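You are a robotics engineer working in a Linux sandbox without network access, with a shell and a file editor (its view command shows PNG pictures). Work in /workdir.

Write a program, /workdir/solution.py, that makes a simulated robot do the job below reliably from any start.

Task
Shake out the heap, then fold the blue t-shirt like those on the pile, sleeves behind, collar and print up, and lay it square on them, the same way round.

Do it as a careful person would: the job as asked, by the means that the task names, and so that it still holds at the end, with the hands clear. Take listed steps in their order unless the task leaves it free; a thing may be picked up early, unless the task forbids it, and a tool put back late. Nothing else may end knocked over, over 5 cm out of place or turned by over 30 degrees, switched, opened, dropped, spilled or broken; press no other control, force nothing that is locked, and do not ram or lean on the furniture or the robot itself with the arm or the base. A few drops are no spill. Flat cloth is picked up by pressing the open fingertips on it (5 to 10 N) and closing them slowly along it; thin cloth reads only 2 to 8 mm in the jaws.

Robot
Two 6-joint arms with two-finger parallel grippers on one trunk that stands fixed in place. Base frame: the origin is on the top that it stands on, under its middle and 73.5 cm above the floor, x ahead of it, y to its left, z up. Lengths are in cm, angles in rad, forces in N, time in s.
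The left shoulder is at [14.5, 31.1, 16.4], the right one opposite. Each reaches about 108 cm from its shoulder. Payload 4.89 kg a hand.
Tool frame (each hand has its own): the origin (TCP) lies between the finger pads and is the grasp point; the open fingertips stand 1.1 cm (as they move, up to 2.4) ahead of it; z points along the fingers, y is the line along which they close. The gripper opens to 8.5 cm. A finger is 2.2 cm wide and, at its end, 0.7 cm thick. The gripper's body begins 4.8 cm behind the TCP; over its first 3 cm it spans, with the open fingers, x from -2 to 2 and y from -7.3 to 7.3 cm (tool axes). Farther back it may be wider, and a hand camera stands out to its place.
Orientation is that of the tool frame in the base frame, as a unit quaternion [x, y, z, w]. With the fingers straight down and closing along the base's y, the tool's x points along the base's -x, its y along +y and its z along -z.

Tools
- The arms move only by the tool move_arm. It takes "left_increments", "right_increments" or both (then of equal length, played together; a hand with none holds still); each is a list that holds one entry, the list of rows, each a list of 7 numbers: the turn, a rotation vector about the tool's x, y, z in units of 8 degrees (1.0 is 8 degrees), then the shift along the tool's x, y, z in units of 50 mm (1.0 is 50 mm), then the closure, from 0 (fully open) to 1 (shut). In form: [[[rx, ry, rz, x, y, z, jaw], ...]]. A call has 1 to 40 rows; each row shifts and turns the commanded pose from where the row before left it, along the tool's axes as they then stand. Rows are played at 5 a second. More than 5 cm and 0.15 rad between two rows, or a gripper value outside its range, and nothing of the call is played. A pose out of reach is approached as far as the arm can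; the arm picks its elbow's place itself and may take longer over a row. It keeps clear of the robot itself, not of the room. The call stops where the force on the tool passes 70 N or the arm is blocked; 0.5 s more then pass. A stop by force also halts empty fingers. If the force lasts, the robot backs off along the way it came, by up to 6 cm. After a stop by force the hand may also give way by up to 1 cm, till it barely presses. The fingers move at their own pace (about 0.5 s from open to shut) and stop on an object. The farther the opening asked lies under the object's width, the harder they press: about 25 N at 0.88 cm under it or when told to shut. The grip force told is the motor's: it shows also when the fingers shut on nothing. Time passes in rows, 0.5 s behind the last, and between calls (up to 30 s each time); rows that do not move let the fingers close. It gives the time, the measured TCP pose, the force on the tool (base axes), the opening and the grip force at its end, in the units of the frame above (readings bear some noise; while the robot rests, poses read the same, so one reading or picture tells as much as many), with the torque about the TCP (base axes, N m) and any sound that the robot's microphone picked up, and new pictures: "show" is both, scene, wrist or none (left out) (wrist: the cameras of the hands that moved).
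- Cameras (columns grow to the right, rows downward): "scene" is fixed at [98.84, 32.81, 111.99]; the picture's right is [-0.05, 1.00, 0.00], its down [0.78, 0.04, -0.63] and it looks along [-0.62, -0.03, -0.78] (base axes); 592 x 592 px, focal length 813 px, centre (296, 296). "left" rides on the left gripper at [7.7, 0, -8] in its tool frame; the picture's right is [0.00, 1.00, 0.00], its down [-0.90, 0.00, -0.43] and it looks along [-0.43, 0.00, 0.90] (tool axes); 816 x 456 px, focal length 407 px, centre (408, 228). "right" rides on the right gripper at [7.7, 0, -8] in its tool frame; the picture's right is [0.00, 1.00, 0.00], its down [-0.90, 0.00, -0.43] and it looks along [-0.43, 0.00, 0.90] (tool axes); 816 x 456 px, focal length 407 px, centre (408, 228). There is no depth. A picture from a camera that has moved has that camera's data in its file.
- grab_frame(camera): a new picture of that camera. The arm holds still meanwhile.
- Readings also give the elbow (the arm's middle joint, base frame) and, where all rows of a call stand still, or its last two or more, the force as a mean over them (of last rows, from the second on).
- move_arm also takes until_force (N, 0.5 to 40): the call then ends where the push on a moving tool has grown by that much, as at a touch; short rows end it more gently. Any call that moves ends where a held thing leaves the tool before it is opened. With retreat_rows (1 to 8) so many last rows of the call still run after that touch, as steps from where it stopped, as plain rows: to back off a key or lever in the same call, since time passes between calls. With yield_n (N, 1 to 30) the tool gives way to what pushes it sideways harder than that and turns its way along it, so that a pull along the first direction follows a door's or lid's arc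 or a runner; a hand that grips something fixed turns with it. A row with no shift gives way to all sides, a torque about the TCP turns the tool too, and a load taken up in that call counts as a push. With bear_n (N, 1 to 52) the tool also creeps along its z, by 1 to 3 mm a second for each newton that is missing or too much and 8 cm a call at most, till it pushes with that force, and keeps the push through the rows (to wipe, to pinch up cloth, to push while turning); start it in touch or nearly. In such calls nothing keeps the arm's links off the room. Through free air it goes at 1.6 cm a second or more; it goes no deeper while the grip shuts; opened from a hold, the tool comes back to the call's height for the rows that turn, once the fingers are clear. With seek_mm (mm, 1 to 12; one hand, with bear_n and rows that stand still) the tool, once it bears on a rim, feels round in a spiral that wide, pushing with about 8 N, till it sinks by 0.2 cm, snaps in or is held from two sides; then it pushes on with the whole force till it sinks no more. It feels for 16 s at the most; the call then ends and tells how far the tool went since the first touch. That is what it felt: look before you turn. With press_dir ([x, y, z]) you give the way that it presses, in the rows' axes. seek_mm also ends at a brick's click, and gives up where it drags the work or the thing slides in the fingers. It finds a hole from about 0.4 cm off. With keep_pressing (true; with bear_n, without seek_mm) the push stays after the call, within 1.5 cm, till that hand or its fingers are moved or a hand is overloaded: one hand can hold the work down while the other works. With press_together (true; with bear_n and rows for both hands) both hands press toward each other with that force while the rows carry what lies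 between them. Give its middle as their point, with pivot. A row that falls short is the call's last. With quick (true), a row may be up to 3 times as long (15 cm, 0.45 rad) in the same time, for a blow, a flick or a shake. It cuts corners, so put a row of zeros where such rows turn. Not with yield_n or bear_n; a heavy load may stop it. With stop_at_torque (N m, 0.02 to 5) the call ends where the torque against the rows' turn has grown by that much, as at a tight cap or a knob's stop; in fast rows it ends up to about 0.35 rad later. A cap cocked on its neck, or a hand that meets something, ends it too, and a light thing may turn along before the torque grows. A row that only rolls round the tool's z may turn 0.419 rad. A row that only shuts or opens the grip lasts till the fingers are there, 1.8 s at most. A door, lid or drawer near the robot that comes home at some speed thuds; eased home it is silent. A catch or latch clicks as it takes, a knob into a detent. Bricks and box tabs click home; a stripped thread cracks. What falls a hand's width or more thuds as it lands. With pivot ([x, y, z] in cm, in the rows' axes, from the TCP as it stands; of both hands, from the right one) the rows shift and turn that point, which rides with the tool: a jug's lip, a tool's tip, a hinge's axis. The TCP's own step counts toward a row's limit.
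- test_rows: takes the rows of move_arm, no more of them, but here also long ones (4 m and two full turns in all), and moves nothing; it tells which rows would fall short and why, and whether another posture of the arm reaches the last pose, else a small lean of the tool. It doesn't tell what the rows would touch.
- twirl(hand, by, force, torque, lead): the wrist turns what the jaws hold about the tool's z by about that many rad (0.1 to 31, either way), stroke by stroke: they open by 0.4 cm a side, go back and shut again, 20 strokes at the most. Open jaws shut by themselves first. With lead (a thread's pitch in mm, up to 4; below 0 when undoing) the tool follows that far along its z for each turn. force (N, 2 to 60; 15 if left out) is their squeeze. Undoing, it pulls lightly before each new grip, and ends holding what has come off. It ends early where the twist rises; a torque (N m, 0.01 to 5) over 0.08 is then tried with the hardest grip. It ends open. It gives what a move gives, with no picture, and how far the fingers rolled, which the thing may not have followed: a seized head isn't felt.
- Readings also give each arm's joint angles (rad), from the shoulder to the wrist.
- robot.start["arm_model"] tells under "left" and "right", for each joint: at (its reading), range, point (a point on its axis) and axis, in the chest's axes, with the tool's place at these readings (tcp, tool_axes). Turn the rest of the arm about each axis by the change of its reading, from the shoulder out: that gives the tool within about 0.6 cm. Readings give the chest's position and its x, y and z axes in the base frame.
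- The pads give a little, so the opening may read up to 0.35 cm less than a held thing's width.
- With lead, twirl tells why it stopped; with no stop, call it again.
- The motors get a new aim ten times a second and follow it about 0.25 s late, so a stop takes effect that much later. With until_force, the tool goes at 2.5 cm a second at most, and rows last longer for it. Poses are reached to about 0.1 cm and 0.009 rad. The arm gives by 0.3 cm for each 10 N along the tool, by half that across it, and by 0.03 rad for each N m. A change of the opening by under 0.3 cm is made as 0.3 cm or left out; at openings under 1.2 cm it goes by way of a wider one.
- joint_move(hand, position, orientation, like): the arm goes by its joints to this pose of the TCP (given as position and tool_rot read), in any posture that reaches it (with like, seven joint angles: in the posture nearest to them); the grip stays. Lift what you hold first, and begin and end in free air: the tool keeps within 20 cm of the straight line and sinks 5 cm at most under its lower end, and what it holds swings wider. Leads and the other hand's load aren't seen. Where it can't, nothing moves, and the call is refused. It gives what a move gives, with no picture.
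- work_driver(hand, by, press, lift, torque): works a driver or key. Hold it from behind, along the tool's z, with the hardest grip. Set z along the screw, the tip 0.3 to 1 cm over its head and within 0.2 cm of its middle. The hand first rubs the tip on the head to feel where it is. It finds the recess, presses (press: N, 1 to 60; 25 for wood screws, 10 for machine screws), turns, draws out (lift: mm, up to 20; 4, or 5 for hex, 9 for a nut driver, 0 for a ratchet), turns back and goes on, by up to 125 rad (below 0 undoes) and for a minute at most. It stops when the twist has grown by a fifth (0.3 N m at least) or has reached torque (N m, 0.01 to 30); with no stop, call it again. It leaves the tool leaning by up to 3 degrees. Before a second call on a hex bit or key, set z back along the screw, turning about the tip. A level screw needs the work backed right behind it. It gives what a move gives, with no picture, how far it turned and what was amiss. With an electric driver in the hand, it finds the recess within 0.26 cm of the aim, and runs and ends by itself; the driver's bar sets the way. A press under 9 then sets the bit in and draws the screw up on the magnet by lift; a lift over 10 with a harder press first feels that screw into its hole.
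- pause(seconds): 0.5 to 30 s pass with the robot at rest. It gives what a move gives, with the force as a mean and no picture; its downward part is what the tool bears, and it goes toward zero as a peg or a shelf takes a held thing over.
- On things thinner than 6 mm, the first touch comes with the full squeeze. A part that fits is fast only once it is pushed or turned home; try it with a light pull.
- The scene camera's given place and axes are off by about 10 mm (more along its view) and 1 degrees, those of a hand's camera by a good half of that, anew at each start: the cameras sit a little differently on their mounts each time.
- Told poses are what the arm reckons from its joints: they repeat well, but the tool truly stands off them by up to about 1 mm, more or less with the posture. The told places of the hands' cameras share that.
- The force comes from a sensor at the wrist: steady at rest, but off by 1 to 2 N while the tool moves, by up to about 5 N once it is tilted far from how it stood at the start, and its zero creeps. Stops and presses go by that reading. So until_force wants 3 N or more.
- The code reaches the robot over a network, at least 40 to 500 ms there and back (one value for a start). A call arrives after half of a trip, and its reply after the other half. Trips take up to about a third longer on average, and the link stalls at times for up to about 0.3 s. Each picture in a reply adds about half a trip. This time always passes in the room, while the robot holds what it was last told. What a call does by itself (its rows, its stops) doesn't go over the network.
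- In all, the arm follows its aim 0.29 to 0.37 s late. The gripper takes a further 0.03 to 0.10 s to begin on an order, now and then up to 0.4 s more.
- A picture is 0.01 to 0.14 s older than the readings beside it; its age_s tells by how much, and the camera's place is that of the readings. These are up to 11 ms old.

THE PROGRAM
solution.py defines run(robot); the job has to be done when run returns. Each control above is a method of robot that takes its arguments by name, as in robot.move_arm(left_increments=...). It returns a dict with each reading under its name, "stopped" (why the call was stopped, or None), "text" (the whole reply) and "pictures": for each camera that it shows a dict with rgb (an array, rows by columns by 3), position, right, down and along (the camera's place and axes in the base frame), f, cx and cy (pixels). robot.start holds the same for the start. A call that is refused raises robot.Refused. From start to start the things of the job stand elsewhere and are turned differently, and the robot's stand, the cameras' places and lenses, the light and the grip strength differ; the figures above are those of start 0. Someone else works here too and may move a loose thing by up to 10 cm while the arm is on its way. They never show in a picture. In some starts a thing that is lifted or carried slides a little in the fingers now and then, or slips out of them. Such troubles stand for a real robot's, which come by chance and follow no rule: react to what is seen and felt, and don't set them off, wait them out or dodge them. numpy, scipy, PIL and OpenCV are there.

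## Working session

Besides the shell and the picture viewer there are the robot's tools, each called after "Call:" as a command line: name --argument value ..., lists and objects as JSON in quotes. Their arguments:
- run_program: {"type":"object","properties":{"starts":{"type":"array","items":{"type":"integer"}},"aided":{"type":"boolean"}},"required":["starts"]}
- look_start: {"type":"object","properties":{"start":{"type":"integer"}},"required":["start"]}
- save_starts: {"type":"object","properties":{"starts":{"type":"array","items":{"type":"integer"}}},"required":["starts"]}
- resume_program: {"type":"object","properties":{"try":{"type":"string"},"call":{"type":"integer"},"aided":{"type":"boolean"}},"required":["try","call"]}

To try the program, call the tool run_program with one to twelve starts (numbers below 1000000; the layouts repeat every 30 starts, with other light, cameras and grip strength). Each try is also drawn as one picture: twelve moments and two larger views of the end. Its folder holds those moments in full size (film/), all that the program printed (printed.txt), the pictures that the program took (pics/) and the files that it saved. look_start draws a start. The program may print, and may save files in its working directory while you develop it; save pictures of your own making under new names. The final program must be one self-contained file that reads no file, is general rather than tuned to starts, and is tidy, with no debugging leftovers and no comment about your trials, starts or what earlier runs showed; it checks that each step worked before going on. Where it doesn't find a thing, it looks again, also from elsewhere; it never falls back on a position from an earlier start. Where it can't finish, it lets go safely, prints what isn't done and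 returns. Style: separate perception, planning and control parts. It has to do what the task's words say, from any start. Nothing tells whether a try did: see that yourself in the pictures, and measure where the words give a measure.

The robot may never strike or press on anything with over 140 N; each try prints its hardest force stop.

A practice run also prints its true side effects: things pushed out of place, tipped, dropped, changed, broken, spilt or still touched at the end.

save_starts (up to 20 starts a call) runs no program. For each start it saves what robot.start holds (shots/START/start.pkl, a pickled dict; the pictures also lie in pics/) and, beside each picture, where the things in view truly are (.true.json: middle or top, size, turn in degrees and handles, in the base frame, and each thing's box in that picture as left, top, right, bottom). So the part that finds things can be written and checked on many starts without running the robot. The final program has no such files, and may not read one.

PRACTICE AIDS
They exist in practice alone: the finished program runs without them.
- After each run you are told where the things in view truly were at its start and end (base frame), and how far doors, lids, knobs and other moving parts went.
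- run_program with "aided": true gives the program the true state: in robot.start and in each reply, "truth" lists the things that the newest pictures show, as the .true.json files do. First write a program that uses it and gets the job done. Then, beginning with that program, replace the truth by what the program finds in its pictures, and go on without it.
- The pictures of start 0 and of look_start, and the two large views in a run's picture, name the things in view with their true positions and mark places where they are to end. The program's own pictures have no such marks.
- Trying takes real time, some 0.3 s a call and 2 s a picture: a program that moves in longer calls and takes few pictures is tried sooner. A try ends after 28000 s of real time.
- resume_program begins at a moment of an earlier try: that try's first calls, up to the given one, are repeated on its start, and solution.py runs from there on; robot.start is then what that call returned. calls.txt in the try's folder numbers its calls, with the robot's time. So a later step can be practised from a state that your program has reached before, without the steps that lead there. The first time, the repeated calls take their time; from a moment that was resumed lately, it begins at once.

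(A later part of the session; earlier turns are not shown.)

```bash
cd /workdir && grep -v "^      own" runs/013_start2/log.txt | cut -c1-200 | grep -v "^left\|^right\|^chest\|^$" | head -70
```

```text
#1 move_arm 11 ['quick'] t=122.0 wall=10 | [40.4, 49.8, 5.3] F[-0.1, -0.3, 0.4] w3.04 g0.0 | [40.9, 21.8, 4.7] F[0.0, -0.5, 0.2] w3.04 g0.0
#2 move_arm 2 [] t=123.1 wall=17 | [41.1, 50.0, 2.8] F[0.1, -0.5, 5.8] w3.08 g0.2 | [41.0, 22.0, 2.9] F[-0.5, -1.7, 3.5] w3.04 g0.8
#3 move_arm 3 ['bear_n'] t=129.6 wall=90 | [41.1, 50.0, 2.9] F[1.4, -0.1, 6.9] w0.73 g8.7 | [41.0, 22.1, 2.9] F[-1.7, -0.3, 7.4] w0.63 g3.3
time_s: 129.6
#4 move_arm 2 [] t=131.2 wall=104 | [41.0, 50.0, 7.7] F[0.1, 0.0, -0.5] w0.59 g5.0 | [41.0, 21.9, 7.5] F[0.3, -0.6, -0.3] w0.28 g29.6
#5 move_arm 1 [] t=132.0 wall=113 | [41.0, 50.1, 3.4] F[-0.7, 0.1, 4.2] w0.59 g4.8 | [41.0, 22.0, 3.2] F[-0.1, -0.5, 5.2] w0.28 g29.8
#6 move_arm 4 [] t=134.7 wall=132 | [41.0, 50.1, 9.2] F[0.1, -0.2, -0.5] w2.52 g0.1 | [41.0, 22.0, 9.0] F[0.3, -0.4, -0.3] w2.48 g0.0
#7 move_arm 4 ['quick'] t=136.1 wall=134 | [35.0, 47.4, 5.3] F[-0.4, -0.4, 0.6] w3.01 g0.1 | [35.0, 19.0, 5.4] F[0.1, -0.2, 0.4] w2.97 g0.0
#8 move_arm 2 [] t=137.2 wall=139 | [35.0, 47.4, 2.7] F[-0.9, -1.1, 5.4] w3.01 g0.7 | [35.0, 19.0, 2.7] F[-0.2, -0.5, 3.6] w3.01 g0.5
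#9 move_arm 2 ['bear_n'] t=138.3 wall=147 | [35.0, 47.4, 2.7] F[-1.6, -1.8, 8.0] w3.01 g0.4 | [35.0, 19.0, 2.7] F[-0.7, -1.1, 6.6] w3.01 g0.7
time_s: 138.3
#10 move_arm 3 [] t=144.7 wall=210 | [35.0, 47.4, 2.7] F[0.2, 1.2, 10.4] w0.35 g9.2 | [35.0, 19.0, 2.8] F[-0.6, 0.8, 7.2] w0.38 g10.7
time_s: 144.7
#11 move_arm 2 [] t=145.9 wall=228 | [35.0, 47.4, 7.5] F[-0.3, -0.3, -0.5] w0.35 g8.7 | [35.0, 19.0, 7.4] F[0.3, -0.2, -0.2] w0.38 g9.9
#12 move_arm 1 [] t=146.7 wall=241 | [34.9, 47.4, 3.0] F[-0.4, -0.7, 2.1] w0.35 g8.1 | [35.1, 19.0, 3.0] F[0.3, -0.5, 1.2] w0.35 g9.9
#13 move_arm 4 [] t=148.4 wall=253 | [35.0, 48.1, 8.9] F[-0.4, 0.0, -0.1] w2.55 g0.0 | [35.0, 19.0, 9.0] F[0.0, 0.1, -0.4] w2.48 g0.0
#14 move_arm 5 ['quick'] t=150.1 wall=257 | [47.0, 43.9, 5.3] F[0.2, -0.4, 0.1] w2.03 g0.1 | [47.0, 16.0, 5.3] F[0.7, -0.3, 0.0] w1.96 g0.0
#15 move_arm 2 [] t=151.1 wall=262 | [47.0, 44.1, 2.8] F[1.3, 0.2, 4.6] w2.03 g0.1 | [47.0, 16.1, 2.8] F[0.1, -1.3, 3.3] w1.99 g0.6
#16 move_arm 2 ['bear_n'] t=157.0 wall=308 | [47.1, 44.1, 2.8] F[0.2, -0.2, 6.8] w0.24 g6.4 | [47.0, 16.1, 2.8] F[1.1, -0.4, 6.8] w0.28 g30.2
time_s: 157.0
#17 move_arm 2 [] t=158.0 wall=320 | [47.0, 44.0, 7.6] F[-0.1, -0.4, -0.6] w0.21 g5.4 | [47.0, 16.0, 7.3] F[-1.0, -0.4, 0.5] w0.28 g29.9
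#18 move_arm 1 [] t=158.9 wall=329 | [47.0, 44.0, 3.1] F[-0.3, 0.0, 2.2] w0.21 g5.6 | [47.0, 16.0, 2.9] F[0.1, -0.9, 1.6] w0.28 g29.9
#19 move_arm 4 [] t=160.6 wall=338 | [46.9, 44.0, 9.1] F[0.0, 0.0, -0.1] w2.52 g0.1 | [47.0, 16.0, 8.9] F[0.1, -0.5, -0.5] w2.48 g0.1
#20 move_arm 4 ['quick'] t=162.1 wall=339 | [41.0, 40.0, 5.4] F[0.0, 0.0, 0.3] w1.99 g0.2 | [41.0, 14.5, 5.2] F[-0.2, -0.3, -0.6] w1.96 g0.0
#21 move_arm 2 [] t=163.1 wall=343 | [41.0, 40.0, 2.8] F[0.8, 0.0, 6.1] w2.03 g0.5 | [41.0, 14.5, 2.8] F[-0.1, -0.3, 0.5] w1.96 g0.0
#22 move_arm 2 ['bear_n'] t=164.2 wall=348 | [41.1, 40.0, 2.8] F[-0.8, -0.5, 6.1] w1.99 g0.0 | [41.0, 14.5, 2.5] F[-1.5, 0.5, 6.7] w1.96 g0.4
time_s: 164.2
#23 move_arm 1 [] t=169.9 wall=383 | [41.1, 40.0, 2.8] F[-0.5, -0.2, 6.1] w0.24 g8.6 | [41.0, 14.5, 2.5] F[0.3, 0.2, 6.1] w0.24 g6.0
time_s: 169.9
#24 move_arm 2 [] t=170.9 wall=390 | [41.0, 40.0, 7.6] F[0.1, 0.0, -0.1] w0.24 g7.6 | [41.0, 14.5, 7.2] F[-0.4, 0.1, -0.5] w0.21 g5.5
#25 move_arm 1 [] t=171.8 wall=395 | [41.0, 40.0, 3.1] F[-0.2, -0.1, 0.7] w0.24 g7.8 | [41.0, 14.5, 2.7] F[0.3, -0.7, 0.7] w0.21 g4.7
#26 move_arm 4 [] t=173.6 wall=404 | [41.0, 40.0, 9.0] F[-0.2, 0.0, -0.4] w2.52 g0.1 | [41.0, 14.5, 8.7] F[0.1, -0.2, -0.1] w2.52 g0.0
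#27 move_arm 9 ['quick'] t=176.2 wall=406 | [48.0, 33.0, 25.3] F[-0.2, -0.3, 0.5] w8.5 g0.1 | [34.8, -35.0, 37.2] F[0.0, 0.2, -0.8] w3.53 g0.1
#28 grab_frame 0 ['camera'] t=None wall=407
```

```bash
cd /workdir && cp $(ls runs/013_start2/pics/*_left.png | tail -1) /tmp/a.png
```

```text
(no output)
```

View /tmp/a.png

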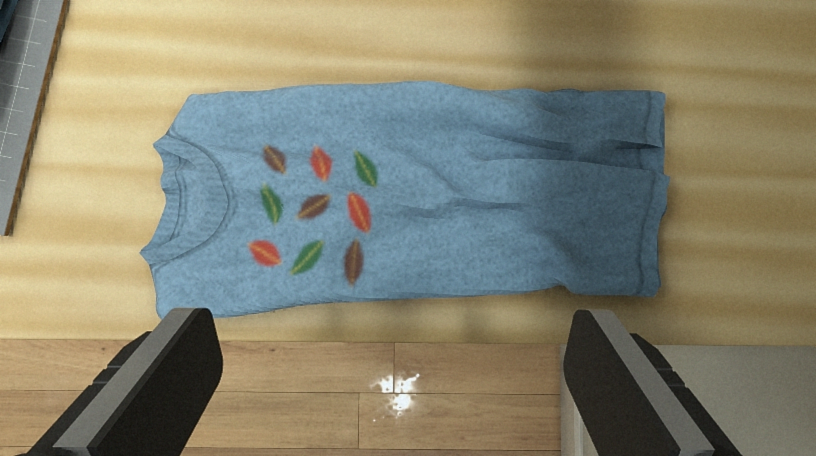

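```bash
cd /workdir && for k in 1 6 7 8 9 10 16; do echo "== $k"; grep -v "^      own" runs/010_start$k/log.txt | tail -7 | grep -A6 PINCH | cut -c1-150| tail -4; done; echo; grep -v "^      own" runs/010_start7/log.txt | tail -6 | cut -c1-190; echo; grep -h -A2 "bear_n" runs/010_start*/log.txt | grep '^#' | grep -o 'g[0-9.]*\( \|$\)' | tr -d '\n' | fold -w 200
```

```text
== 1
#25 move_arm 9 ['quick'] t=65.9 wall=783 | [47.7, 43.0, 6.2] F[0.1, 0.0, 0.8] w3.47 g0.0 | [32.7, 5.1, 6.1] F[-0.7, 0.1, 0.1] w3.47 g0.2
#26 move_arm 2 [] t=67.0 wall=790 | [47.8, 43.1, 2.9] F[-0.5, 0.0, 1.7] w3.47 g0.0 | [32.8, 5.3, 2.8] F[-0.5, -0.1, 0.0] w3.47 g0.1
#27 move_arm 8 ['bear_n'] t=69.9 wall=817 | [47.9, 43.1, 2.8] F[0.6, 0.8, 6.2] w0.4 g38.4 | [32.7, 5.3, 2.3] F[-1.9, -0.9, 6.2] w0.0 g23.5
#28 move_arm 12 [] t=73.2 wall=851 | [36.2, 44.3, 48.2] F[-0.3, 0.0, -0.8] w0.4 g38.6 | [35.9, 3.6, 48.1] F[-0.4, 0.5, -0.4] w0.0 g23.2
== 6
#25 move_arm 10 ['quick'] t=86.0 wall=955 | [23.7, 38.9, 5.8] F[0.7, 1.3, 0.4] w3.56 g0.0 | [46.4, 9.2, 6.0] F[-0.7, -0.3, -0.9] w3.56 g0.1
#26 move_arm 2 [] t=87.5 wall=961 | [23.9, 39.0, 2.4] F[-1.2, 0.9, 9.8] w3.56 g0.3 | [46.4, 9.3, 2.9] F[-1.1, -0.5, 1.6] w3.56 g0.1
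#27 move_arm 8 ['bear_n'] t=95.7 wall=1036 | [24.0, 38.9, 2.5] F[1.9, 0.1, 9.0] w0.0 g23.8 | [46.5, 9.4, 2.9] F[0.5, -0.9, 7.1] w0.64 g7.4
#28 move_arm 12 [] t=99.2 wall=1070 | [36.1, 44.7, 48.1] F[-0.1, 0.4, 0.1] w0.0 g23.7 | [36.1, 5.8, 48.0] F[-0.9, -0.2, -1.5] w0.48 g28.8
== 7
== 8
#25 move_arm 9 ['quick'] t=70.0 wall=819 | [53.2, 43.0, 6.2] F[0.2, -1.2, 1.1] w3.51 g0.1 | [48.2, 11.9, 5.8] F[0.0, 0.2, 1.2] w3.57 g0.0
#26 move_arm 2 [] t=71.4 wall=824 | [53.4, 43.2, 2.8] F[0.1, -0.4, 0.1] w3.51 g0.1 | [48.4, 12.2, 2.9] F[-0.5, 0.2, 0.8] w3.57 g0.1
#27 move_arm 8 ['bear_n'] t=79.6 wall=893 | [53.4, 43.3, 2.6] F[0.9, -1.0, 5.9] w0.24 g7.6 | [48.4, 12.2, 2.6] F[-1.4, 1.6, 7.0] w0.0 g35.5
#28 move_arm 12 [] t=83.0 wall=922 | [36.1, 39.6, 48.1] F[-0.3, -0.7, 0.0] w0.21 g6.7 | [36.2, 8.6, 48.1] F[0.0, -0.2, 0.5] w0.0 g35.3
== 9
#36 move_arm 10 ['quick'] t=102.3 wall=1138 | [47.7, 43.2, 6.3] F[0.0, 0.0, 0.2] w2.52 g0.0 | [47.4, 17.8, 6.4] F[0.1, 0.2, 0.5] w2.52 g0.1
#37 move_arm 2 [] t=103.5 wall=1142 | [47.8, 43.3, 2.9] F[-0.3, -0.1, 0.5] w2.52 g0.1 | [47.2, 17.8, 2.9] F[0.1, -1.0, 2.1] w2.52 g0.0
#38 move_arm 8 ['bear_n'] t=106.8 wall=1172 | [47.8, 43.3, 2.4] F[-1.3, -0.2, 5.8] w0.0 g19.7 | [47.3, 17.8, 2.8] F[-1.1, 0.2, 6.4] w0.2 g27.0
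#39 move_arm 10 [] t=109.6 wall=1196 | [41.9, 38.5, 41.1] F[0.0, 0.0, -0.4] w0.0 g19.4 | [42.0, 13.2, 41.0] F[-0.3, -0.3, -1.2] w0.2 g26.8
== 10
#25 move_arm 10 ['quick'] t=72.3 wall=811 | [53.4, 48.8, 6.2] F[0.3, 0.8, 0.6] w3.48 g0.1 | [48.5, 15.1, 6.3] F[0.5, 0.0, 0.5] w3.51 g0.1
#26 move_arm 2 [] t=73.5 wall=815 | [53.6, 48.8, 2.8] F[0.6, -0.3, 0.3] w3.48 g0.0 | [48.7, 15.1, 2.8] F[0.5, 0.4, 0.7] w3.51 g0.0
#27 move_arm 8 ['bear_n'] t=81.4 wall=875 | [53.7, 48.9, 2.6] F[2.4, 0.7, 5.4] w0.0 g18.6 | [48.6, 15.1, 2.3] F[-1.0, 2.1, 7.6] w0.0 g10.5
#28 move_arm 12 [] t=84.7 wall=893 | [36.0, 45.9, 48.1] F[1.0, 0.2, 0.4] w0.0 g18.4 | [35.9, 12.1, 48.1] F[1.2, 0.0, -0.5] w0.0 g10.5
== 16
#25 move_arm 9 ['quick'] t=72.5 wall=774 | [52.9, 42.7, 6.2] F[0.0, 0.0, 0.7] w3.57 g0.2 | [47.8, 9.6, 6.0] F[0.1, 1.0, 0.9] w3.57 g0.0
#26 move_arm 2 [] t=73.6 wall=777 | [53.4, 42.9, 2.7] F[-0.4, -0.3, 0.7] w3.57 g0.1 | [47.8, 10.0, 2.8] F[-0.1, 0.9, 0.3] w3.57 g0.1
#27 move_arm 8 ['bear_n'] t=77.1 wall=804 | [53.4, 42.8, 2.6] F[-1.1, -0.5, 6.9] w0.21 g40.5 | [47.8, 10.0, 2.5] F[-1.4, -0.5, 7.2] w0.0 g32.1
#28 move_arm 12 [] t=80.3 wall=830 | [35.9, 40.7, 48.0] F[0.0, 0.5, -0.6] w0.21 g40.4 | [36.0, 7.4, 48.1] F[-0.3, 0.2, 0.4] w0.0 g32.2

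#26 move_arm 2 [] t=81.3 wall=839 | [22.9, 25.0, 2.8] F[-0.4, 2.3, 6.6] w3.55 g0.9 | [28.3, -0.5, 2.7] F[-0.1, 0.0, 0.3] w3.52 g0.1
#27 move_arm 8 ['bear_n'] t=89.7 wall=925 | [22.9, 24.9, 2.9] F[-0.9, 2.3, 8.5] w0.58 g4.0 | [28.4, -0.5, 2.6] F[1.1, 1.8, 7.1] w0.58 g3.6
#28 move_arm 12 [] t=93.2 wall=958 | [35.8, 37.3, 48.1] F[0.1, 0.1, 0.2] w0.51 g3.1 | [35.9, 10.8, 48.0] F[0.3, 0.2, -0.5] w0.32 g30.9
#29 move_arm 2 ['until_force'] t=95.4 wall=973 | [35.8, 39.1, 48.2] F[0.1, 0.1, 0.8] w0.0 g24.7 | [36.0, 9.0, 48.0] F[0.5, -0.5, -0.8] w0.32 g30.4 STOP stopped in row 1 (left hand): the forc
SPAN 29.140999822527835
#30 move_arm 1 [] t=96.8 wall=982 | [36.0, 38.6, 48.3] F[0.2, 0.3, 0.1] w0.0 g23.9 | [36.0, 9.4, 48.3] F[0.4, -0.2, -0.3] w0.32 g30.1

g34.7 g38.7g34.3 g38.3g4.2 g38.8g28.8 g39.1g38.4 g23.5g38.6 g23.2g14.8 g2.7g14.7 g22.8g19.8 g3.8g19.5 g21.9g18.6 g10.5g18.4 g10.5g15.7 g3.0g14.9 g21.7g4.4 g2.1g21.1 g21.6g20.4 g3.5g20.1 g21.8g21.9 g22
.1g22.2 g21.6g33.7 g4.8g33.6 g34.0g34.0 g10.3g34.0 g33.6g28.0 g33.4g27.8 g33.6g13.5 g5.6g12.1 g5.0g30.0 g30.1g30.0 g29.5g8.0 g30.1g3.2 g29.4g30.2 g29.9g29.9 g30.0g30.0 g29.3g30.2 g29.8g40.1 g40.4g39.7
 g39.5g42.1 g5.0g41.6 g42.3g40.5 g32.1g40.4 g32.2g30.1 g3.9g29.5 g29.6g30.2 g5.4g29.5 g29.4g29.6 g29.6g30.1 g29.8g3.9 g30.0g29.3 g29.9g37.0 g5.3g36.6 g36.7g30.8 g36.3g29.5 g36.6g28.9 g5.0g29.0 g3.1g3.
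4 g2.8g28.1 g28.4g23.8 g7.4g23.7 g28.8g30.4 g4.7g30.6 g30.9g5.5 g4.0g30.8 g30.6g4.0 g3.6g3.1 g30.9g32.1 g43.8g32.2 g43.3g17.2 g8.3g16.9 g43.3g7.6 g35.5g6.7 g35.3g21.6 g3.2g21.2 g27.3g4.5 g23.3g23.5 g2
3.1g5.0 g17.9g26.8 g18.3g19.7 g27.0g19.4 g26.8
```

```bash
cd /workdir; ls; ls dev; wc -l dev/*.py
```

```text
dev
pics
runs
shots
solution.py
start0
base0.py
build.sh
cam.py
dbg.py
e1.py
e2.py
e2b.py
ehelp.py
fake.py
lib.py
mont.py
om.py
p0_head.py
p1_see.py
p2_arm.py
p4_ctl.py
seq.py
  142 dev/base0.py
   25 dev/cam.py
   32 dev/dbg.py
   51 dev/e1.py
   28 dev/e2.py
   20 dev/e2b.py
   19 dev/ehelp.py
   30 dev/fake.py
  500 dev/lib.py
   14 dev/mont.py
   11 dev/om.py
   54 dev/p0_head.py
   16 dev/p1_see.py
  270 dev/p2_arm.py
  160 dev/p4_ctl.py
   14 dev/seq.py
 1386 total
```

```bash
cd /workdir/dev; cat p0_head.py p1_see.py p2_arm.py
```

```text
"""Shake out a heaped t-shirt, fold it like those on the pile and lay it on them.

Lengths are in cm and angles in rad, in the robot's base frame.
"""
from dataclasses import dataclass, replace

import cv2
import numpy as np
from scipy import ndimage
from scipy.optimize import least_squares, minimize
from scipy.spatial.transform import Rotation

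HANDS = ("left", "right")
DEG = np.pi / 180
UP = np.array([0.0, 0.0, 1.0])


class Setback(Exception):
    """A step did not work; the job may still be done another way."""


class NoWay(Setback):
    """The arms cannot get there."""


def unit(v):
    v = np.asarray(v, float)
    return v / (np.linalg.norm(v, axis=-1, keepdims=True) + 1e-12)


def wrap(angle):
    return (angle + np.pi) % (2 * np.pi) - np.pi


def heading(v):
    return float(np.arctan2(v[1], v[0]))


def direction(angle):
    return np.array([np.cos(angle), np.sin(angle)])


def across(v):
    """The flat vector v turned a quarter to the left."""
    return np.array([-v[1], v[0]])


def at(xy, z):
    return np.array([xy[0], xy[1], z], float)


def other(hand):
    return "left" if hand == "right" else "right"


# ======================================================================================
# Perception
# ======================================================================================

CAMERA_PLACE = np.array([7.7, 0.0, -8.0])                                           # in the tool frame
CAMERA_AXES = np.array([[0, 1, 0], [-0.9027, 0, -0.4302], [-0.4302, 0, 0.9027]]).T  # right, down, along


@dataclass
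class Room:
    """The table's front edge and the walls behind and left of the robot."""
    front: float
    left: float
    back: float


# ======================================================================================
# Planning: arm poses and paths
# ======================================================================================

FINGERTIP = 2.3                      # from the TCP to the ends of the shut fingers
FULL_OPENING = 8.5
FINGERS_DOWN = Rotation.from_quat([0, 1, 0, 0])
BASES = {"left": np.array([6.0, 42.0]), "right": np.array([6.0, -42.0])}
SHOULDER_Z, UPPER_ARM, FOREARM, SIDESTEP, WRIST, HAND = 16.4, 42.5, 39.2, 13.4, 10.0, 24.2
JOINT_LOW = np.array([-2.85, -1.55, 0.30, -1.05, 0.30, -2.95])
JOINT_HIGH = np.array([2.85, 1.85, 2.78, 4.65, 2.85, 2.95])
BALL_RADII = np.array([7, 6, 6.3, 6.6, 6.6, 5, 5, 5, 6.6, 6.6, 6.6, 4.2, 4.2, 4.2,
                       4.7, 4.7, 4.7, 4.7, 4.7, 4.3, 3.2, 3.2, 2.6, 1.8])
INNER_BALLS, SHOULDER_BALLS, LINK_BALLS, HAND_BALLS = slice(0, 9), slice(0, 8), slice(5, 19), slice(17, 24)
MAST = np.array([[4.0 - 0.2 * z, 0.0, z] for z in range(4, 100, 8)])
WORKING_YAW = 40 * DEG               # about the neutral yaw of either hand over the free table
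LEANS = np.array([(a, b) for a in range(-80, 81, 10) for b in range(-80, 81, 10) if np.hypot(a, b) < 82]) * DEG


@dataclass
class Grip:
    """Where and how to pinch."""
    point: np.ndarray
    yaw: float
    slack: float                     # how far the hand's yaw may be off
    opening: float = 3.5
    turn: float = 0.0                # how far the hand is to turn with the cloth afterwards


@dataclass
class Pose:
    """Where the fingertips are, how the hand is turned and leaned, and its opening."""
    point: np.ndarray
    yaw: float                       # the jaws close along direction(yaw + 90 degrees)
    lean: np.ndarray = None          # flat vector: the way the fingers point, times the angle
    opening: float = None

    def rotation(self):
        tilt = Rotation.from_rotvec([self.lean[1], -self.lean[0], 0])
        return tilt * Rotation.from_rotvec([0, 0, self.yaw]) * FINGERS_DOWN

    def tcp(self):
        return self.point - self.rotation().apply([0, 0, FINGERTIP])

    def shifted(self, shift):
        return replace(self, point=self.point + shift)

    @staticmethod
    def of_tool(hand, tcp, rotation, opening=None):
        fingers = rotation.apply(UP)
        lean = unit(fingers[:2]) * np.arccos(np.clip(-fingers[2], -1, 1))
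        upright = Rotation.from_rotvec([-lean[1], lean[0], 0]) * rotation
        point = tcp + FINGERTIP * fingers
        yaw = heading(-upright.apply([1, 0, 0]))
        middle = neutral_yaw(hand, tcp - HAND * fingers)
        return Pose(point, middle + wrap(yaw - middle), lean, opening)


def neutral_yaw(hand, point):
    """The yaw that leaves the last joint in the middle of its range."""
    out = point[:2] - BASES[hand]
    offset = np.arcsin(min(1.0, SIDESTEP / np.linalg.norm(out)))
    return heading(out) + (offset if hand == "left" else -offset)


def postures(hand, poses):
    """Joint angles for these poses (elbow up), and balls that cover the arm in each."""
    mirror = np.array([1, 1 if hand == "right" else -1, 1.0])
    leans = np.array([p.lean for p in poses])
    tilt = Rotation.from_rotvec(np.column_stack([leans[:, 1], -leans[:, 0], 0 * leans[:, 0]]))
    axes = (tilt * Rotation.from_rotvec([[0, 0, p.yaw] for p in poses]) * FINGERS_DOWN).as_matrix()
    x, y, z = (axes[:, :, k] * mirror for k in range(3))
    root = at(BASES["right"], SHOULDER_Z)
    tcp = np.array([p.point for p in poses]) * mirror - FINGERTIP * z - root
    wrist = tcp - HAND * z
    radius = np.hypot(wrist[:, 0], wrist[:, 1])
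    pan = np.arctan2(wrist[:, 1], wrist[:, 0]) - np.arcsin(np.minimum(1, SIDESTEP / radius))
    out = np.column_stack([np.cos(pan), np.sin(pan), 0 * pan])
    side = np.cross(UP, out)
    link = unit(np.cross(z, side))
    end = wrist - WRIST * link
    ahead = (end * out).sum(1)
    cosine = (ahead ** 2 + end[:, 2] ** 2 - UPPER_ARM ** 2 - FOREARM ** 2) / (2 * UPPER_ARM * FOREARM)
    bend = np.arccos(np.clip(cosine, -1, 1))
    lift = np.arctan2(ahead, end[:, 2]) - np.arctan2(FOREARM * np.sin(bend), UPPER_ARM + FOREARM * np.cos(bend))
    joints = np.column_stack([
        np.where(radius > SIDESTEP + 3, pan, np.inf), lift, bend,
        lift + bend - np.arctan2(-link[:, 2], (link * out).sum(1)),
        np.arccos(np.clip((z * side).sum(1), -1, 1)),
        np.arctan2((np.cross(x, link) * z).sum(1), -(link * x).sum(1))])
    elbow = UPPER_ARM * (np.sin(lift)[:, None] * out + np.cos(lift)[:, None] * UP)
    fore = end - SIDESTEP * side
    zero = 0 * side
    balls = [zero - 13 * UP, zero - 6 * UP, zero, 10 * side, 15.5 * side]
    balls += [SIDESTEP * side + k * elbow for k in (0.25, 0.5, 0.75)]
    balls += [elbow + k * side for k in (15.5, 8, -1)]
    balls += [elbow + k * (fore - elbow) for k in (0.25, 0.5, 0.75)]
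    balls += [fore - side, fore + 6 * side, end, wrist - z, wrist + 6 * z, tcp - 12 * z,
              tcp - 6 * z + 3.5 * y, tcp - 6 * z - 3.5 * y, tcp + 8.3 * x - 9 * z, tcp - z]
    return joints, (np.stack(balls, 1) + root) * mirror


def gap_between(balls, radii, others, other_radii):
    distance = np.linalg.norm(balls[:, :, None] - others[..., None, :, :], axis=-1)
    return (distance - radii[:, None] - other_radii).min(axis=(1, 2))


class Planner:
    """Finds hand poses and paths that keep the arms off the walls and each other."""

    def __init__(self, room):
        self.room = room

    def clearance(self, hand, poses, partner=None):
        """The least room (cm) that the arm has in each pose; negative where it has none."""
        joints, balls = postures(hand, poses)
        moving = balls[:, 3:]
        gaps = [np.minimum(joints - JOINT_LOW, JOINT_HIGH - joints).min(1) * 20,
                (moving[..., 0] - BALL_RADII[3:]).min(1) - self.room.back,
                self.room.left - (moving[..., 1] + BALL_RADII[3:]).max(1),
                (balls[:, LINK_BALLS, 2] - BALL_RADII[LINK_BALLS]).min(1) - 8,
                (balls[:, 19:23, 2] - BALL_RADII[19:23]).min(1) + 1,
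                gap_between(balls[:, HAND_BALLS], BALL_RADII[HAND_BALLS],
                            balls[:, INNER_BALLS], BALL_RADII[INNER_BALLS]) - 0.5,
                gap_between(moving, BALL_RADII[3:], MAST, np.full(len(MAST), 5.0))]
        if partner is not None:
            gaps.append(gap_between(balls, BALL_RADII, postures(other(hand), partner)[1], BALL_RADII) - 1.5)
        return np.min(gaps, axis=0)

    def best_of(self, hand, options, costs, partner=None, cloth=None):
        """The cheapest pose that is clear; a shoulder that brushes hanging cloth costs extra."""
        room = self.clearance(hand, options, None if partner is None else [partner])
        costs = np.asarray(costs) + 0.12 * np.clip(4 - room, 0, None) ** 2
        if cloth is not None:
            shoulders = postures(hand, options)[1][:, SHOULDER_BALLS]
            costs += 0.25 * np.clip(1 - gap_between(shoulders, BALL_RADII[SHOULDER_BALLS], cloth, 0), 0, None)
        costs[~(room > 0.3)] = np.inf
        best = int(np.argmin(costs))
        if not np.isfinite(costs[best]):
            raise NoWay(f"the {hand} hand cannot reach {np.round(options[0].point)}")
        return options[best], float(costs[best])

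    def settle(self, hand, pose, partner=None, cloth=None, wish=(0, 0)):
        """The pose with its lean filled in: as near to the wish as the arm's reach allows."""
        if pose.lean is not None:
            return pose
        leans = LEANS + wish
        leans = leans[np.linalg.norm(leans, axis=1) < 82 * DEG]
        options = [replace(pose, lean=lean) for lean in leans]
        return self.best_of(hand, options, np.linalg.norm(leans - wish, axis=1), partner, cloth)[0]

    def settle_all(self, goals, now, **preferences):
        """Settles the goals of one or both hands; a hand without a goal stays where it is."""
        if len(goals) == 1:
            return {h: self.settle(h, g, now[other(h)], **preferences) for h, g in goals.items()}
        for first in HANDS[::-1]:
            pose = self.settle(first, goals[first], **preferences)
            try:
                return {first: pose, other(first): self.settle(other(first), goals[other(first)], pose, **preferences)}
            except NoWay:
                continue
        raise NoWay("the hands are in each other's way")

    def is_clear(self, paths, now):
        for hand, path in paths.items():
            partner = paths.get(other(hand), [now[other(hand)]])
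            start = self.clearance(hand, [now[hand]], [now[other(hand)]])[0]
            if self.clearance(hand, path, partner).min() < min(-0.7, start - 0.5):
                return False
        return True

    def leaned(self, hand, frames, partners):
        """The frames with their inner leans chosen anew, for the smoothest path that is clear."""
        choices = [frames[0].lean[None]] + [LEANS] * (len(frames) - 2) + [frames[-1].lean[None]]
        totals, came_from = np.zeros(1), []
        for frame, partner, before, leans in zip(frames[1:], partners[1:], choices, choices[1:]):
            room = self.clearance(hand, [replace(frame, lean=lean) for lean in leans], [partner])
            steps = totals[:, None] + 6 * ((before[:, None] - leans) ** 2).sum(-1)
            came_from.append(steps.argmin(0))
            totals = steps.min(0) + 0.3 * np.clip(4 - room, 0, 30) ** 2
        picks = [0]
        for links in came_from[::-1]:
            picks.insert(0, links[picks[0]])
        return [replace(frame, lean=leans[k]) for frame, leans, k in zip(frames, choices, picks)]

    def leg(self, now, goals, step, turn, swing=False):
        """Rows of poses from now to the goals: straight, or swung round the arms' bases."""
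        goals = self.settle_all(goals, now)
        frames = {h: [blend(h, now[h], goals.get(h, now[h]), k / 8, swing) for k in range(9)] for h in HANDS}
        for hand in (None, *goals, *goals):
            if hand:
                frames[hand] = self.leaned(hand, frames[hand], frames[other(hand)])
            paths = paced({h: frames[h] for h in goals}, step, turn)
            if self.is_clear(paths, now):
                return paths
        raise NoWay("no clear path")

    def route(self, now, stops, step, turn, swing=False):
        """Rows of poses through a list of goals."""
        now = dict(now)
        paths = {h: [] for h in HANDS if any(h in stop for stop in stops)}
        for stop in stops:
            for hand, path in self.leg(now, {h: stop.get(h, now[h]) for h in paths}, step, turn, swing).items():
                paths[hand] += path
                now[hand] = path[-1]
        return paths

    def pinch_pose(self, hand, grip, partner=None):
        """A pose with both fingertips level on the grip's point, and what it costs."""
        options, costs = [], []
        middle = neutral_yaw(hand, grip.point)
        for off in np.arange(-6, 7) * 15 * DEG:
            if abs(off) <= grip.slack + 1e-6:
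                for flip in (0, np.pi):
                    yaw = middle + wrap(grip.yaw + off + flip - middle)
                    strain = max(abs(yaw - middle), abs(yaw + grip.turn - WORKING_YAW))
                    for lean in np.arange(-40, 41, 10) * DEG:
                        options.append(Pose(grip.point, yaw, lean * direction(yaw), grip.opening))
                        costs.append(1.5 * abs(off) + 1.5 * abs(lean) + 0.1 * strain + 10 * max(0, strain - 2.4))
        return self.best_of(hand, options, costs, partner)

    def pinch_poses(self, grips):
        """Poses for the grips of one or both hands, and what they cost."""
        plans = []
        for order in (HANDS, HANDS[::-1]):
            poses, total = {}, 0.0
            try:
                for hand in (h for h in order if h in grips):
                    poses[hand], cost = self.pinch_pose(hand, grips[hand], poses.get(other(hand)))
                    total += cost
            except NoWay:
                continue
            plans.append((poses, total))
        if not plans:
            raise NoWay("the hands cannot pinch there")
        return min(plans, key=lambda plan: plan[1])


def blend(hand, a, b, share, swing=False):
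    """The pose that share of the way from a to b."""
    point = a.point + share * (b.point - a.point)
    if swing:
        start, end = a.point[:2] - BASES[hand], b.point[:2] - BASES[hand]
        radius = np.linalg.norm(start) * (1 - share) + np.linalg.norm(end) * share
        point = at(BASES[hand] + radius * direction(heading(start) + share * wrap(heading(end) - heading(start))),
                   point[2])
    return Pose(point, a.yaw + share * (b.yaw - a.yaw), a.lean + share * (b.lean - a.lean),
                a.opening if b.opening is None else b.opening)


def paced(frames, step, turn):
    """Even rows along the frames of each hand, none longer than step or turning more than turn."""
    lengths = np.max([[max(np.linalg.norm(b.tcp() - a.tcp()) / step,
                           (a.rotation().inv() * b.rotation()).magnitude() / turn, 1e-6)
                       for a, b in zip(poses, poses[1:])] for poses in frames.values()], axis=0)
    marks = np.append(0, np.cumsum(lengths))
    places = np.interp(np.linspace(0, marks[-1], int(np.ceil(marks[-1])) + 1)[1:], marks, np.arange(len(marks)))
    places = [(min(int(place), len(lengths) - 1), place) for place in places]
    return {h: [blend(h, poses[k], poses[k + 1], place - k) for k, place in places] for h, poses in frames.items()}


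def camera_pose(hand, eye, target, yaw):
    """The pose that puts the hand's camera at eye, looking at target."""
    along = unit(np.asarray(target, float) - eye)
    right = unit(np.cross(along, at(-direction(yaw), 0)))
    axes = np.column_stack([right, np.cross(along, right), along]) @ CAMERA_AXES.T
    rotation = Rotation.from_matrix(axes)
    return Pose.of_tool(hand, np.asarray(eye, float) - rotation.apply(CAMERA_PLACE), rotation, FULL_OPENING)
```

```bash
cd /workdir/dev; cat p4_ctl.py dbg.py ehelp.py e2b.py build.sh
```

```text
# ======================================================================================
# Control: moving the hands
# ======================================================================================

CAREFUL = dict(step=4.6, turn=0.14)
BRISK = dict(step=8.0, turn=0.30)
HOVER = 13.0                         # fingertips pass over cloth and pile at this height
PRESS = 7.0                          # N, for pinching flat cloth


class Hands:
    """Plays planned paths on the robot and keeps track of what the hands do."""

    def __init__(self, robot, planner):
        self.robot, self.planner, self.readings = robot, planner, robot.start
        self.opening = {h: 0.0 if robot.start[f"{h}_width"] < 2 else robot.start[f"{h}_width"] for h in HANDS}

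    def tool(self, hand):
        return np.array(self.readings[f"{hand}_position"], float), Rotation.from_quat(self.readings[f"{hand}_tool_rot"])

    def pose(self, hand):
        return Pose.of_tool(hand, *self.tool(hand), self.opening[hand])

    def poses(self):
        return {h: self.pose(h) for h in HANDS}

    def holds(self, hand):
        return self.opening[hand] == 0 and self.readings[f"{hand}_width"] > 0.07

    def rows(self, hand, path):
        place, rotation = self.tool(hand)
        rows = []
        for pose in path:
            turn = (rotation.inv() * pose.rotation()).as_rotvec() / (8 * DEG)
            shift = rotation.inv().apply(pose.tcp() - place) / 5
            closure = np.clip(1 - pose.opening / FULL_OPENING, 0, 1)
            rows.append([float(v) for v in (*turn, *shift, closure)])
            place, rotation = pose.tcp(), pose.rotation()
        return rows

    def play(self, paths, rest=0, exact=True, **options):
        """Plays rows of poses; unless the call is meant to end early, it has to arrive."""
        paths = {h: path + path[-1:] * rest for h, path in paths.items()}
        count = len(next(iter(paths.values())))
        for start in range(0, count, 38):
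            part = {h: path[start:start + 38] for h, path in paths.items()}
            rows = {h: self.rows(h, path) for h, path in part.items()}
            longest = np.abs([[np.linalg.norm(r[:3]) * 8 * DEG / 0.15, np.linalg.norm(r[3:6])]
                              for hand_rows in rows.values() for r in hand_rows]).max()
            extra = {"quick": True} if longest > 0.995 else {}
            try:
                self.readings = self.robot.move_arm(**{f"{h}_increments": [r] for h, r in rows.items()},
                                                    **options, **extra)
            except self.robot.Refused as refusal:
                raise NoWay(str(refusal))
            for hand, path in part.items():
                self.opening[hand] = path[-1].opening
            if exact:
                for hand, path in part.items():
                    if np.linalg.norm(self.tool(hand)[0] - path[-1].tcp()) > 1.5:
                        raise Setback(f"the {hand} hand fell short ({self.readings['stopped']})")

    def move(self, *stops, pace=CAREFUL, swing=False, **options):
        self.play(self.planner.route(self.poses(), stops, swing=swing, **pace), **options)

    def travel(self, goals, rest=0):
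        """Takes empty hands up, across and down to their goals, together or in turn."""
        now = self.poses()
        goals = self.planner.settle_all(goals, now)
        raised = {h: now[h].shifted(UP * max(0, HOVER - now[h].point[2])) for h in goals}
        over = {h: g.shifted(UP * max(0, HOVER - g.point[2])) for h, g in goals.items()}
        plans = [[over]] + [[{h: over[h]} for h in order if h in goals] for order in (HANDS, HANDS[::-1])]
        plans += [[{h: resting_pose(h, now[h].opening) for h in goals}, over]]
        for plan in plans:
            stops = [raised] if any(now[h].point[2] < HOVER - 1 for h in goals) else []
            stops += plan + ([goals] if any(g.point[2] < HOVER for g in goals.values()) else [])
            try:
                paths = self.planner.route(now, stops, swing=True, **BRISK)
            except NoWay:
                continue
            return self.play(paths, rest)
        raise NoWay("no clear way for the hands")

    def untwist(self, hand):
        """Brings a wrist that stands the other way round into the usual posture."""
        if self.readings[f"{hand}_joint angles"][5] > 0:
            return
        pose = resting_pose(hand, self.opening[hand])
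        joints = [float(v) for v in postures(hand, [pose])[0][0]]
        self.readings = self.robot.joint_move(hand=hand, position=[float(v) for v in pose.tcp()],
                                              orientation=[float(v) for v in pose.rotation().as_quat()],
                                              like=joints[:2] + [0.0] + joints[2:])

    def pinch(self, grips):
        """Presses the open fingertips on the cloth and shuts them slowly along it."""
        poses = self.planner.pinch_poses(grips)[0]
        self.travel({h: p.shifted(UP * 4) for h, p in poses.items()})
        self.move({h: p.shifted(UP * 0.5) for h, p in poses.items()}, pace=dict(step=2.0, turn=0.14), exact=False)
        paths = {h: [replace(self.pose(h), opening=p.opening * share) for share in (1, 1, 1, 0.8, 0.6, 0.4, 0.2, 0)]
                 for h, p in poses.items()}
        self.play(paths, exact=False, bear_n=PRESS)

    def let_go(self, hands=HANDS, opening=2.5):
        """Opens the fingers a little and draws them out along their own line."""
        paths = {}
        for hand in hands:
            pose = replace(self.pose(hand), opening=opening)
            back = -pose.rotation().apply(UP)
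            paths[hand] = [pose, pose, pose.shifted(2 * back), pose.shifted(4 * back + UP * 2)]
        self.play(paths, exact=False)


class Sheet:
    """Cloth that hangs from both hands, moved by the line between them."""

    def __init__(self, hands):
        self.hands = hands
        poses = hands.poses()
        line = (poses["left"].point - poses["right"].point)[:2]
        self.span, self.angle = float(np.linalg.norm(line)), heading(line)
        self.twist = {h: poses[h].yaw - self.angle for h in HANDS}

    def goals(self, middle, z, angle=np.pi / 2, depth=0, wish=(0, 0)):
        """Hand poses for the line's middle, height and heading, with cloth hanging that deep."""
        angle = self.angle + wrap(angle - self.angle)
        half = direction(angle) * self.span / 2
        goals = {h: Pose(at(middle + sign * half, z), angle + self.twist[h], None, 0.0)
                 for h, sign in zip(HANDS, (1, -1))}
        cloth = np.array([at(middle + k * half, z - down) for k in np.linspace(-1, 1, 9)
                          for down in np.linspace(0, depth, 7)]) if depth else None
        return self.hands.planner.settle_all(goals, None, cloth=cloth, wish=np.asarray(wish))

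    def carry(self, *stops, **options):
        self.hands.move(*stops, **options)
        if not all(self.hands.holds(h) for h in HANDS):
            raise Setback("the cloth slipped out of a hand")

    def lift(self, *stops, **options):
        self.carry({h: p.shifted(UP * 5) for h, p in self.hands.poses().items()}, *stops, **options)

    def stretch(self, longest):
        """Parts the hands till the cloth is taut."""
        poses = self.hands.poses()
        middle = (poses["left"].point + poses["right"].point) / 2
        self.span = longest
        self.hands.move(self.goals(middle[:2], middle[2]), exact=False, until_force=3)
        poses = self.hands.poses()
        self.span = float(np.linalg.norm(poses["left"].point - poses["right"].point)) - 1.0


def shake(hands, which, times=2):
    beats = [(3, 0, 7), (-3, 0, -5)] * times + [(0, 0, 0)]
    hands.play({h: [hands.pose(h).shifted(np.array(beat)) for beat in beats] for h in which}, exact=False)


def resting_pose(hand, opening=FULL_OPENING):
    """High over the table in front of the hand's own base."""
    return Pose(np.array([44.0, 32.0 if hand == "left" else -32.0, 38.0]), 0.0, np.zeros(2), opening)


# ---------------- dev only ----------------
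import time, pickle
T0 = time.time(); LOG = []
def log(*a):
    LOG.append(' '.join(str(x) for x in a)); open('log.txt', 'w').write('\n'.join(LOG) + '\n')
def truth(r):
    return [t for t in r.get('truth') or [] if t['name'] == 'blue t-shirt'][0]
class Spy:
    def __init__(s, robot): s.r = robot; s.start = robot.start; s.Refused = robot.Refused; s.n = 0; s.last = robot.start
    def __getattr__(s, name):
        def call(**kw):
            s.n += 1
            try: r = getattr(s.r, name)(**kw)
            except s.Refused as e:
                log(f'#{s.n} {name} REFUSED {e}'); raise
            s.last = r
            n = max([len(v[0]) for k, v in kw.items() if k.endswith('increments')] or [0])
            t = f"#{s.n} {name} {n} {[k for k in kw if not k.endswith('increments')]} t={r.get('time_s')} wall={time.time()-T0:.0f}"
            for h in HANDS:
                if h + '_position' in r: t += f" | {np.round(r[h+'_position'],1).tolist()} F{r[h+'_wrist_force']} w{r[h+'_width']} g{r[h+'_finger_force']}"
            if r['stopped']: t += ' STOP ' + r['stopped'][:110]
            for k in r:
                if 'short' in k: t += f' SHORT {k}: {r[k]}'
            for x in r.get('truth') or []:
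                if x['name'] == 'blue t-shirt': t += f"\n      own {x['own_corners']} neck {x['neck']} open {x['lies_open']} top {x['top_z']}"
            log(t)
            return r
        return call
LAYOUTS = [[39.54, 51.25, 34.83], [37.88, 52.43, 36.03], [36.2, 53.81, 29.36], [41.82, 46.84, 30.17], [41.45, 53.22, 27.46], [43.08, 66.54, 29.38], [48.64, 53.15, 29.51], [29.21, 37.31, 31.5], [41.87, 46.5, 31.2], [45.48, 52.51, 34.99], [35.4, 43.48, 28.98], [47.32, 54.45, 37.01], [44.57, 55.38, 28.27], [33.75, 49.26, 45.0], [28.25, 38.1, 34.31], [50.67, 56.68, 32.8], [47.64, 51.76, 31.79], [28.35, 38.11, 27.07], [47.49, 55.55, 28.14], [42.41, 46.04, 33.11], [48.51, 28.17, 36.08], [29.09, 37.49, 27.18], [37.41, 46.12, 26.74], [42.64, 50.05, 32.33], [48.14, 58.32, 35.82], [47.42, 52.7, 35.81], [48.2, 59.33, 27.15], [58.59, 34.52, 27.06], [46.04, 59.18, 30.43], [48.57, 52.84, 37.01]]
def layout(robot):
    return int(np.argmin(np.linalg.norm(np.array(LAYOUTS)-robot.start['left_position'],axis=1)))

def frame(r):
    t = truth(r); c = np.array(t['own_corners'])[:, :2]; neck = np.array(t['neck'][:2])
    u = unit(c[1]-c[0]); m = (c[0]+c[1])/2; v = across(u); up = (neck-m)@v > 0
    return c, neck, m, u, (v if up else -v), up
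def look(H, y=30):
    H.travel({'left': camera_pose('left', np.array([42., y, 56]), [38, y, 0], 0.0), 'right': Pose(np.array([40., -35, 35]), 0.0, np.zeros(2), 3.5)})
    r = H.robot.grab_frame(camera='left'); return r
def two(H, pl, pr, slack=45*DEG, opening=3.5, z=0.0):
    a = heading(pl-pr); log('PINCH', pl.round(1), pr.round(1))
    H.pinch({'left': Grip(at(pl, z), a, slack, opening, wrap(np.pi/2-a)), 'right': Grip(at(pr, z), a, slack, opening, wrap(np.pi/2-a))})
    return Sheet(H)
def spread(H, S, yc, depth, longest, x0=19, x1=52, extra=0):
    top = depth+extra+7
    S.lift(S.goals(np.array([36., yc]), top))
    S.stretch(longest); log('SPAN', S.span)
    S.carry(S.goals(np.array([36., yc]), top)); shake(H, HANDS)
    S.carry(S.goals(np.array([x0, yc]), depth+extra+1, depth=depth), S.goals(np.array([x0, yc]), depth, depth=depth), S.goals(np.array([(x0+x1)/2, yc]), depth/2+0.5, depth=depth/2), S.goals(np.array([x1, yc]), 1.0))
    H.let_go()

def run(robot):
    robot = Spy(robot); H = Hands(robot, Planner(Room(52.5, 73, -28)))
    for V, (x, yl, yr) in enumerate([(41, 50, 22), (35, 47, 19), (47, 44, 16), (41, 40, 14.5)]):
        w = [3.0, 3.0, 2.0, 2.0][V]
        poses = H.planner.pinch_poses({'left': Grip(np.array([x, yl, 0.]), np.pi/2, 0, w), 'right': Grip(np.array([x, yr, 0.]), np.pi/2, 0, w)})[0]
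        H.travel({h: p.shifted(UP*3) for h, p in poses.items()})
        if V in (0, 2):
            H.move({h: p.shifted(UP*0.4) for h, p in poses.items()}, pace=dict(step=2.0, turn=0.14), exact=False)
            H.play({h: [replace(H.pose(h), opening=w*s) for s in ((1, 0.5, 0) if V == 0 else (1, 0))] for h in HANDS}, exact=False, bear_n=7)
        else:
            H.move({h: p.shifted(UP*0.4) for h, p in poses.items()}, pace=dict(step=2.0, turn=0.14), exact=False)
            H.play({h: [H.pose(h)]*2 for h in HANDS}, exact=False, bear_n=7); log(robot.last['text'][:400])
            H.play({h: [replace(H.pose(h), opening=w*s) for s in ((0.7, 0.4, 0) if V == 1 else (0,))] for h in HANDS}, exact=False)
        log(robot.last['text'][:400])
        H.move({h: H.pose(h).shifted(UP*5) for h in HANDS}, exact=False)
        H.move({h: H.pose(h).shifted(UP*-4.5) for h in HANDS}, exact=False)
        H.let_go()
    H.travel({'right': Pose(np.array([35., -35, 35]), 0.0, np.zeros(2), 3.5), 'left': camera_pose('left', np.array([45, 33, 36.]), [43, 33, 0], 0.0)})
    robot.grab_frame(camera='left')
#!/bin/bash
cd /workdir/dev; cat p0_head.py p1_see.py p2_arm.py $(ls p3_*.py 2>/dev/null) p4_ctl.py $(ls p5_*.py 2>/dev/null) > lib.py; cat lib.py "$@" > ../solution.py
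```

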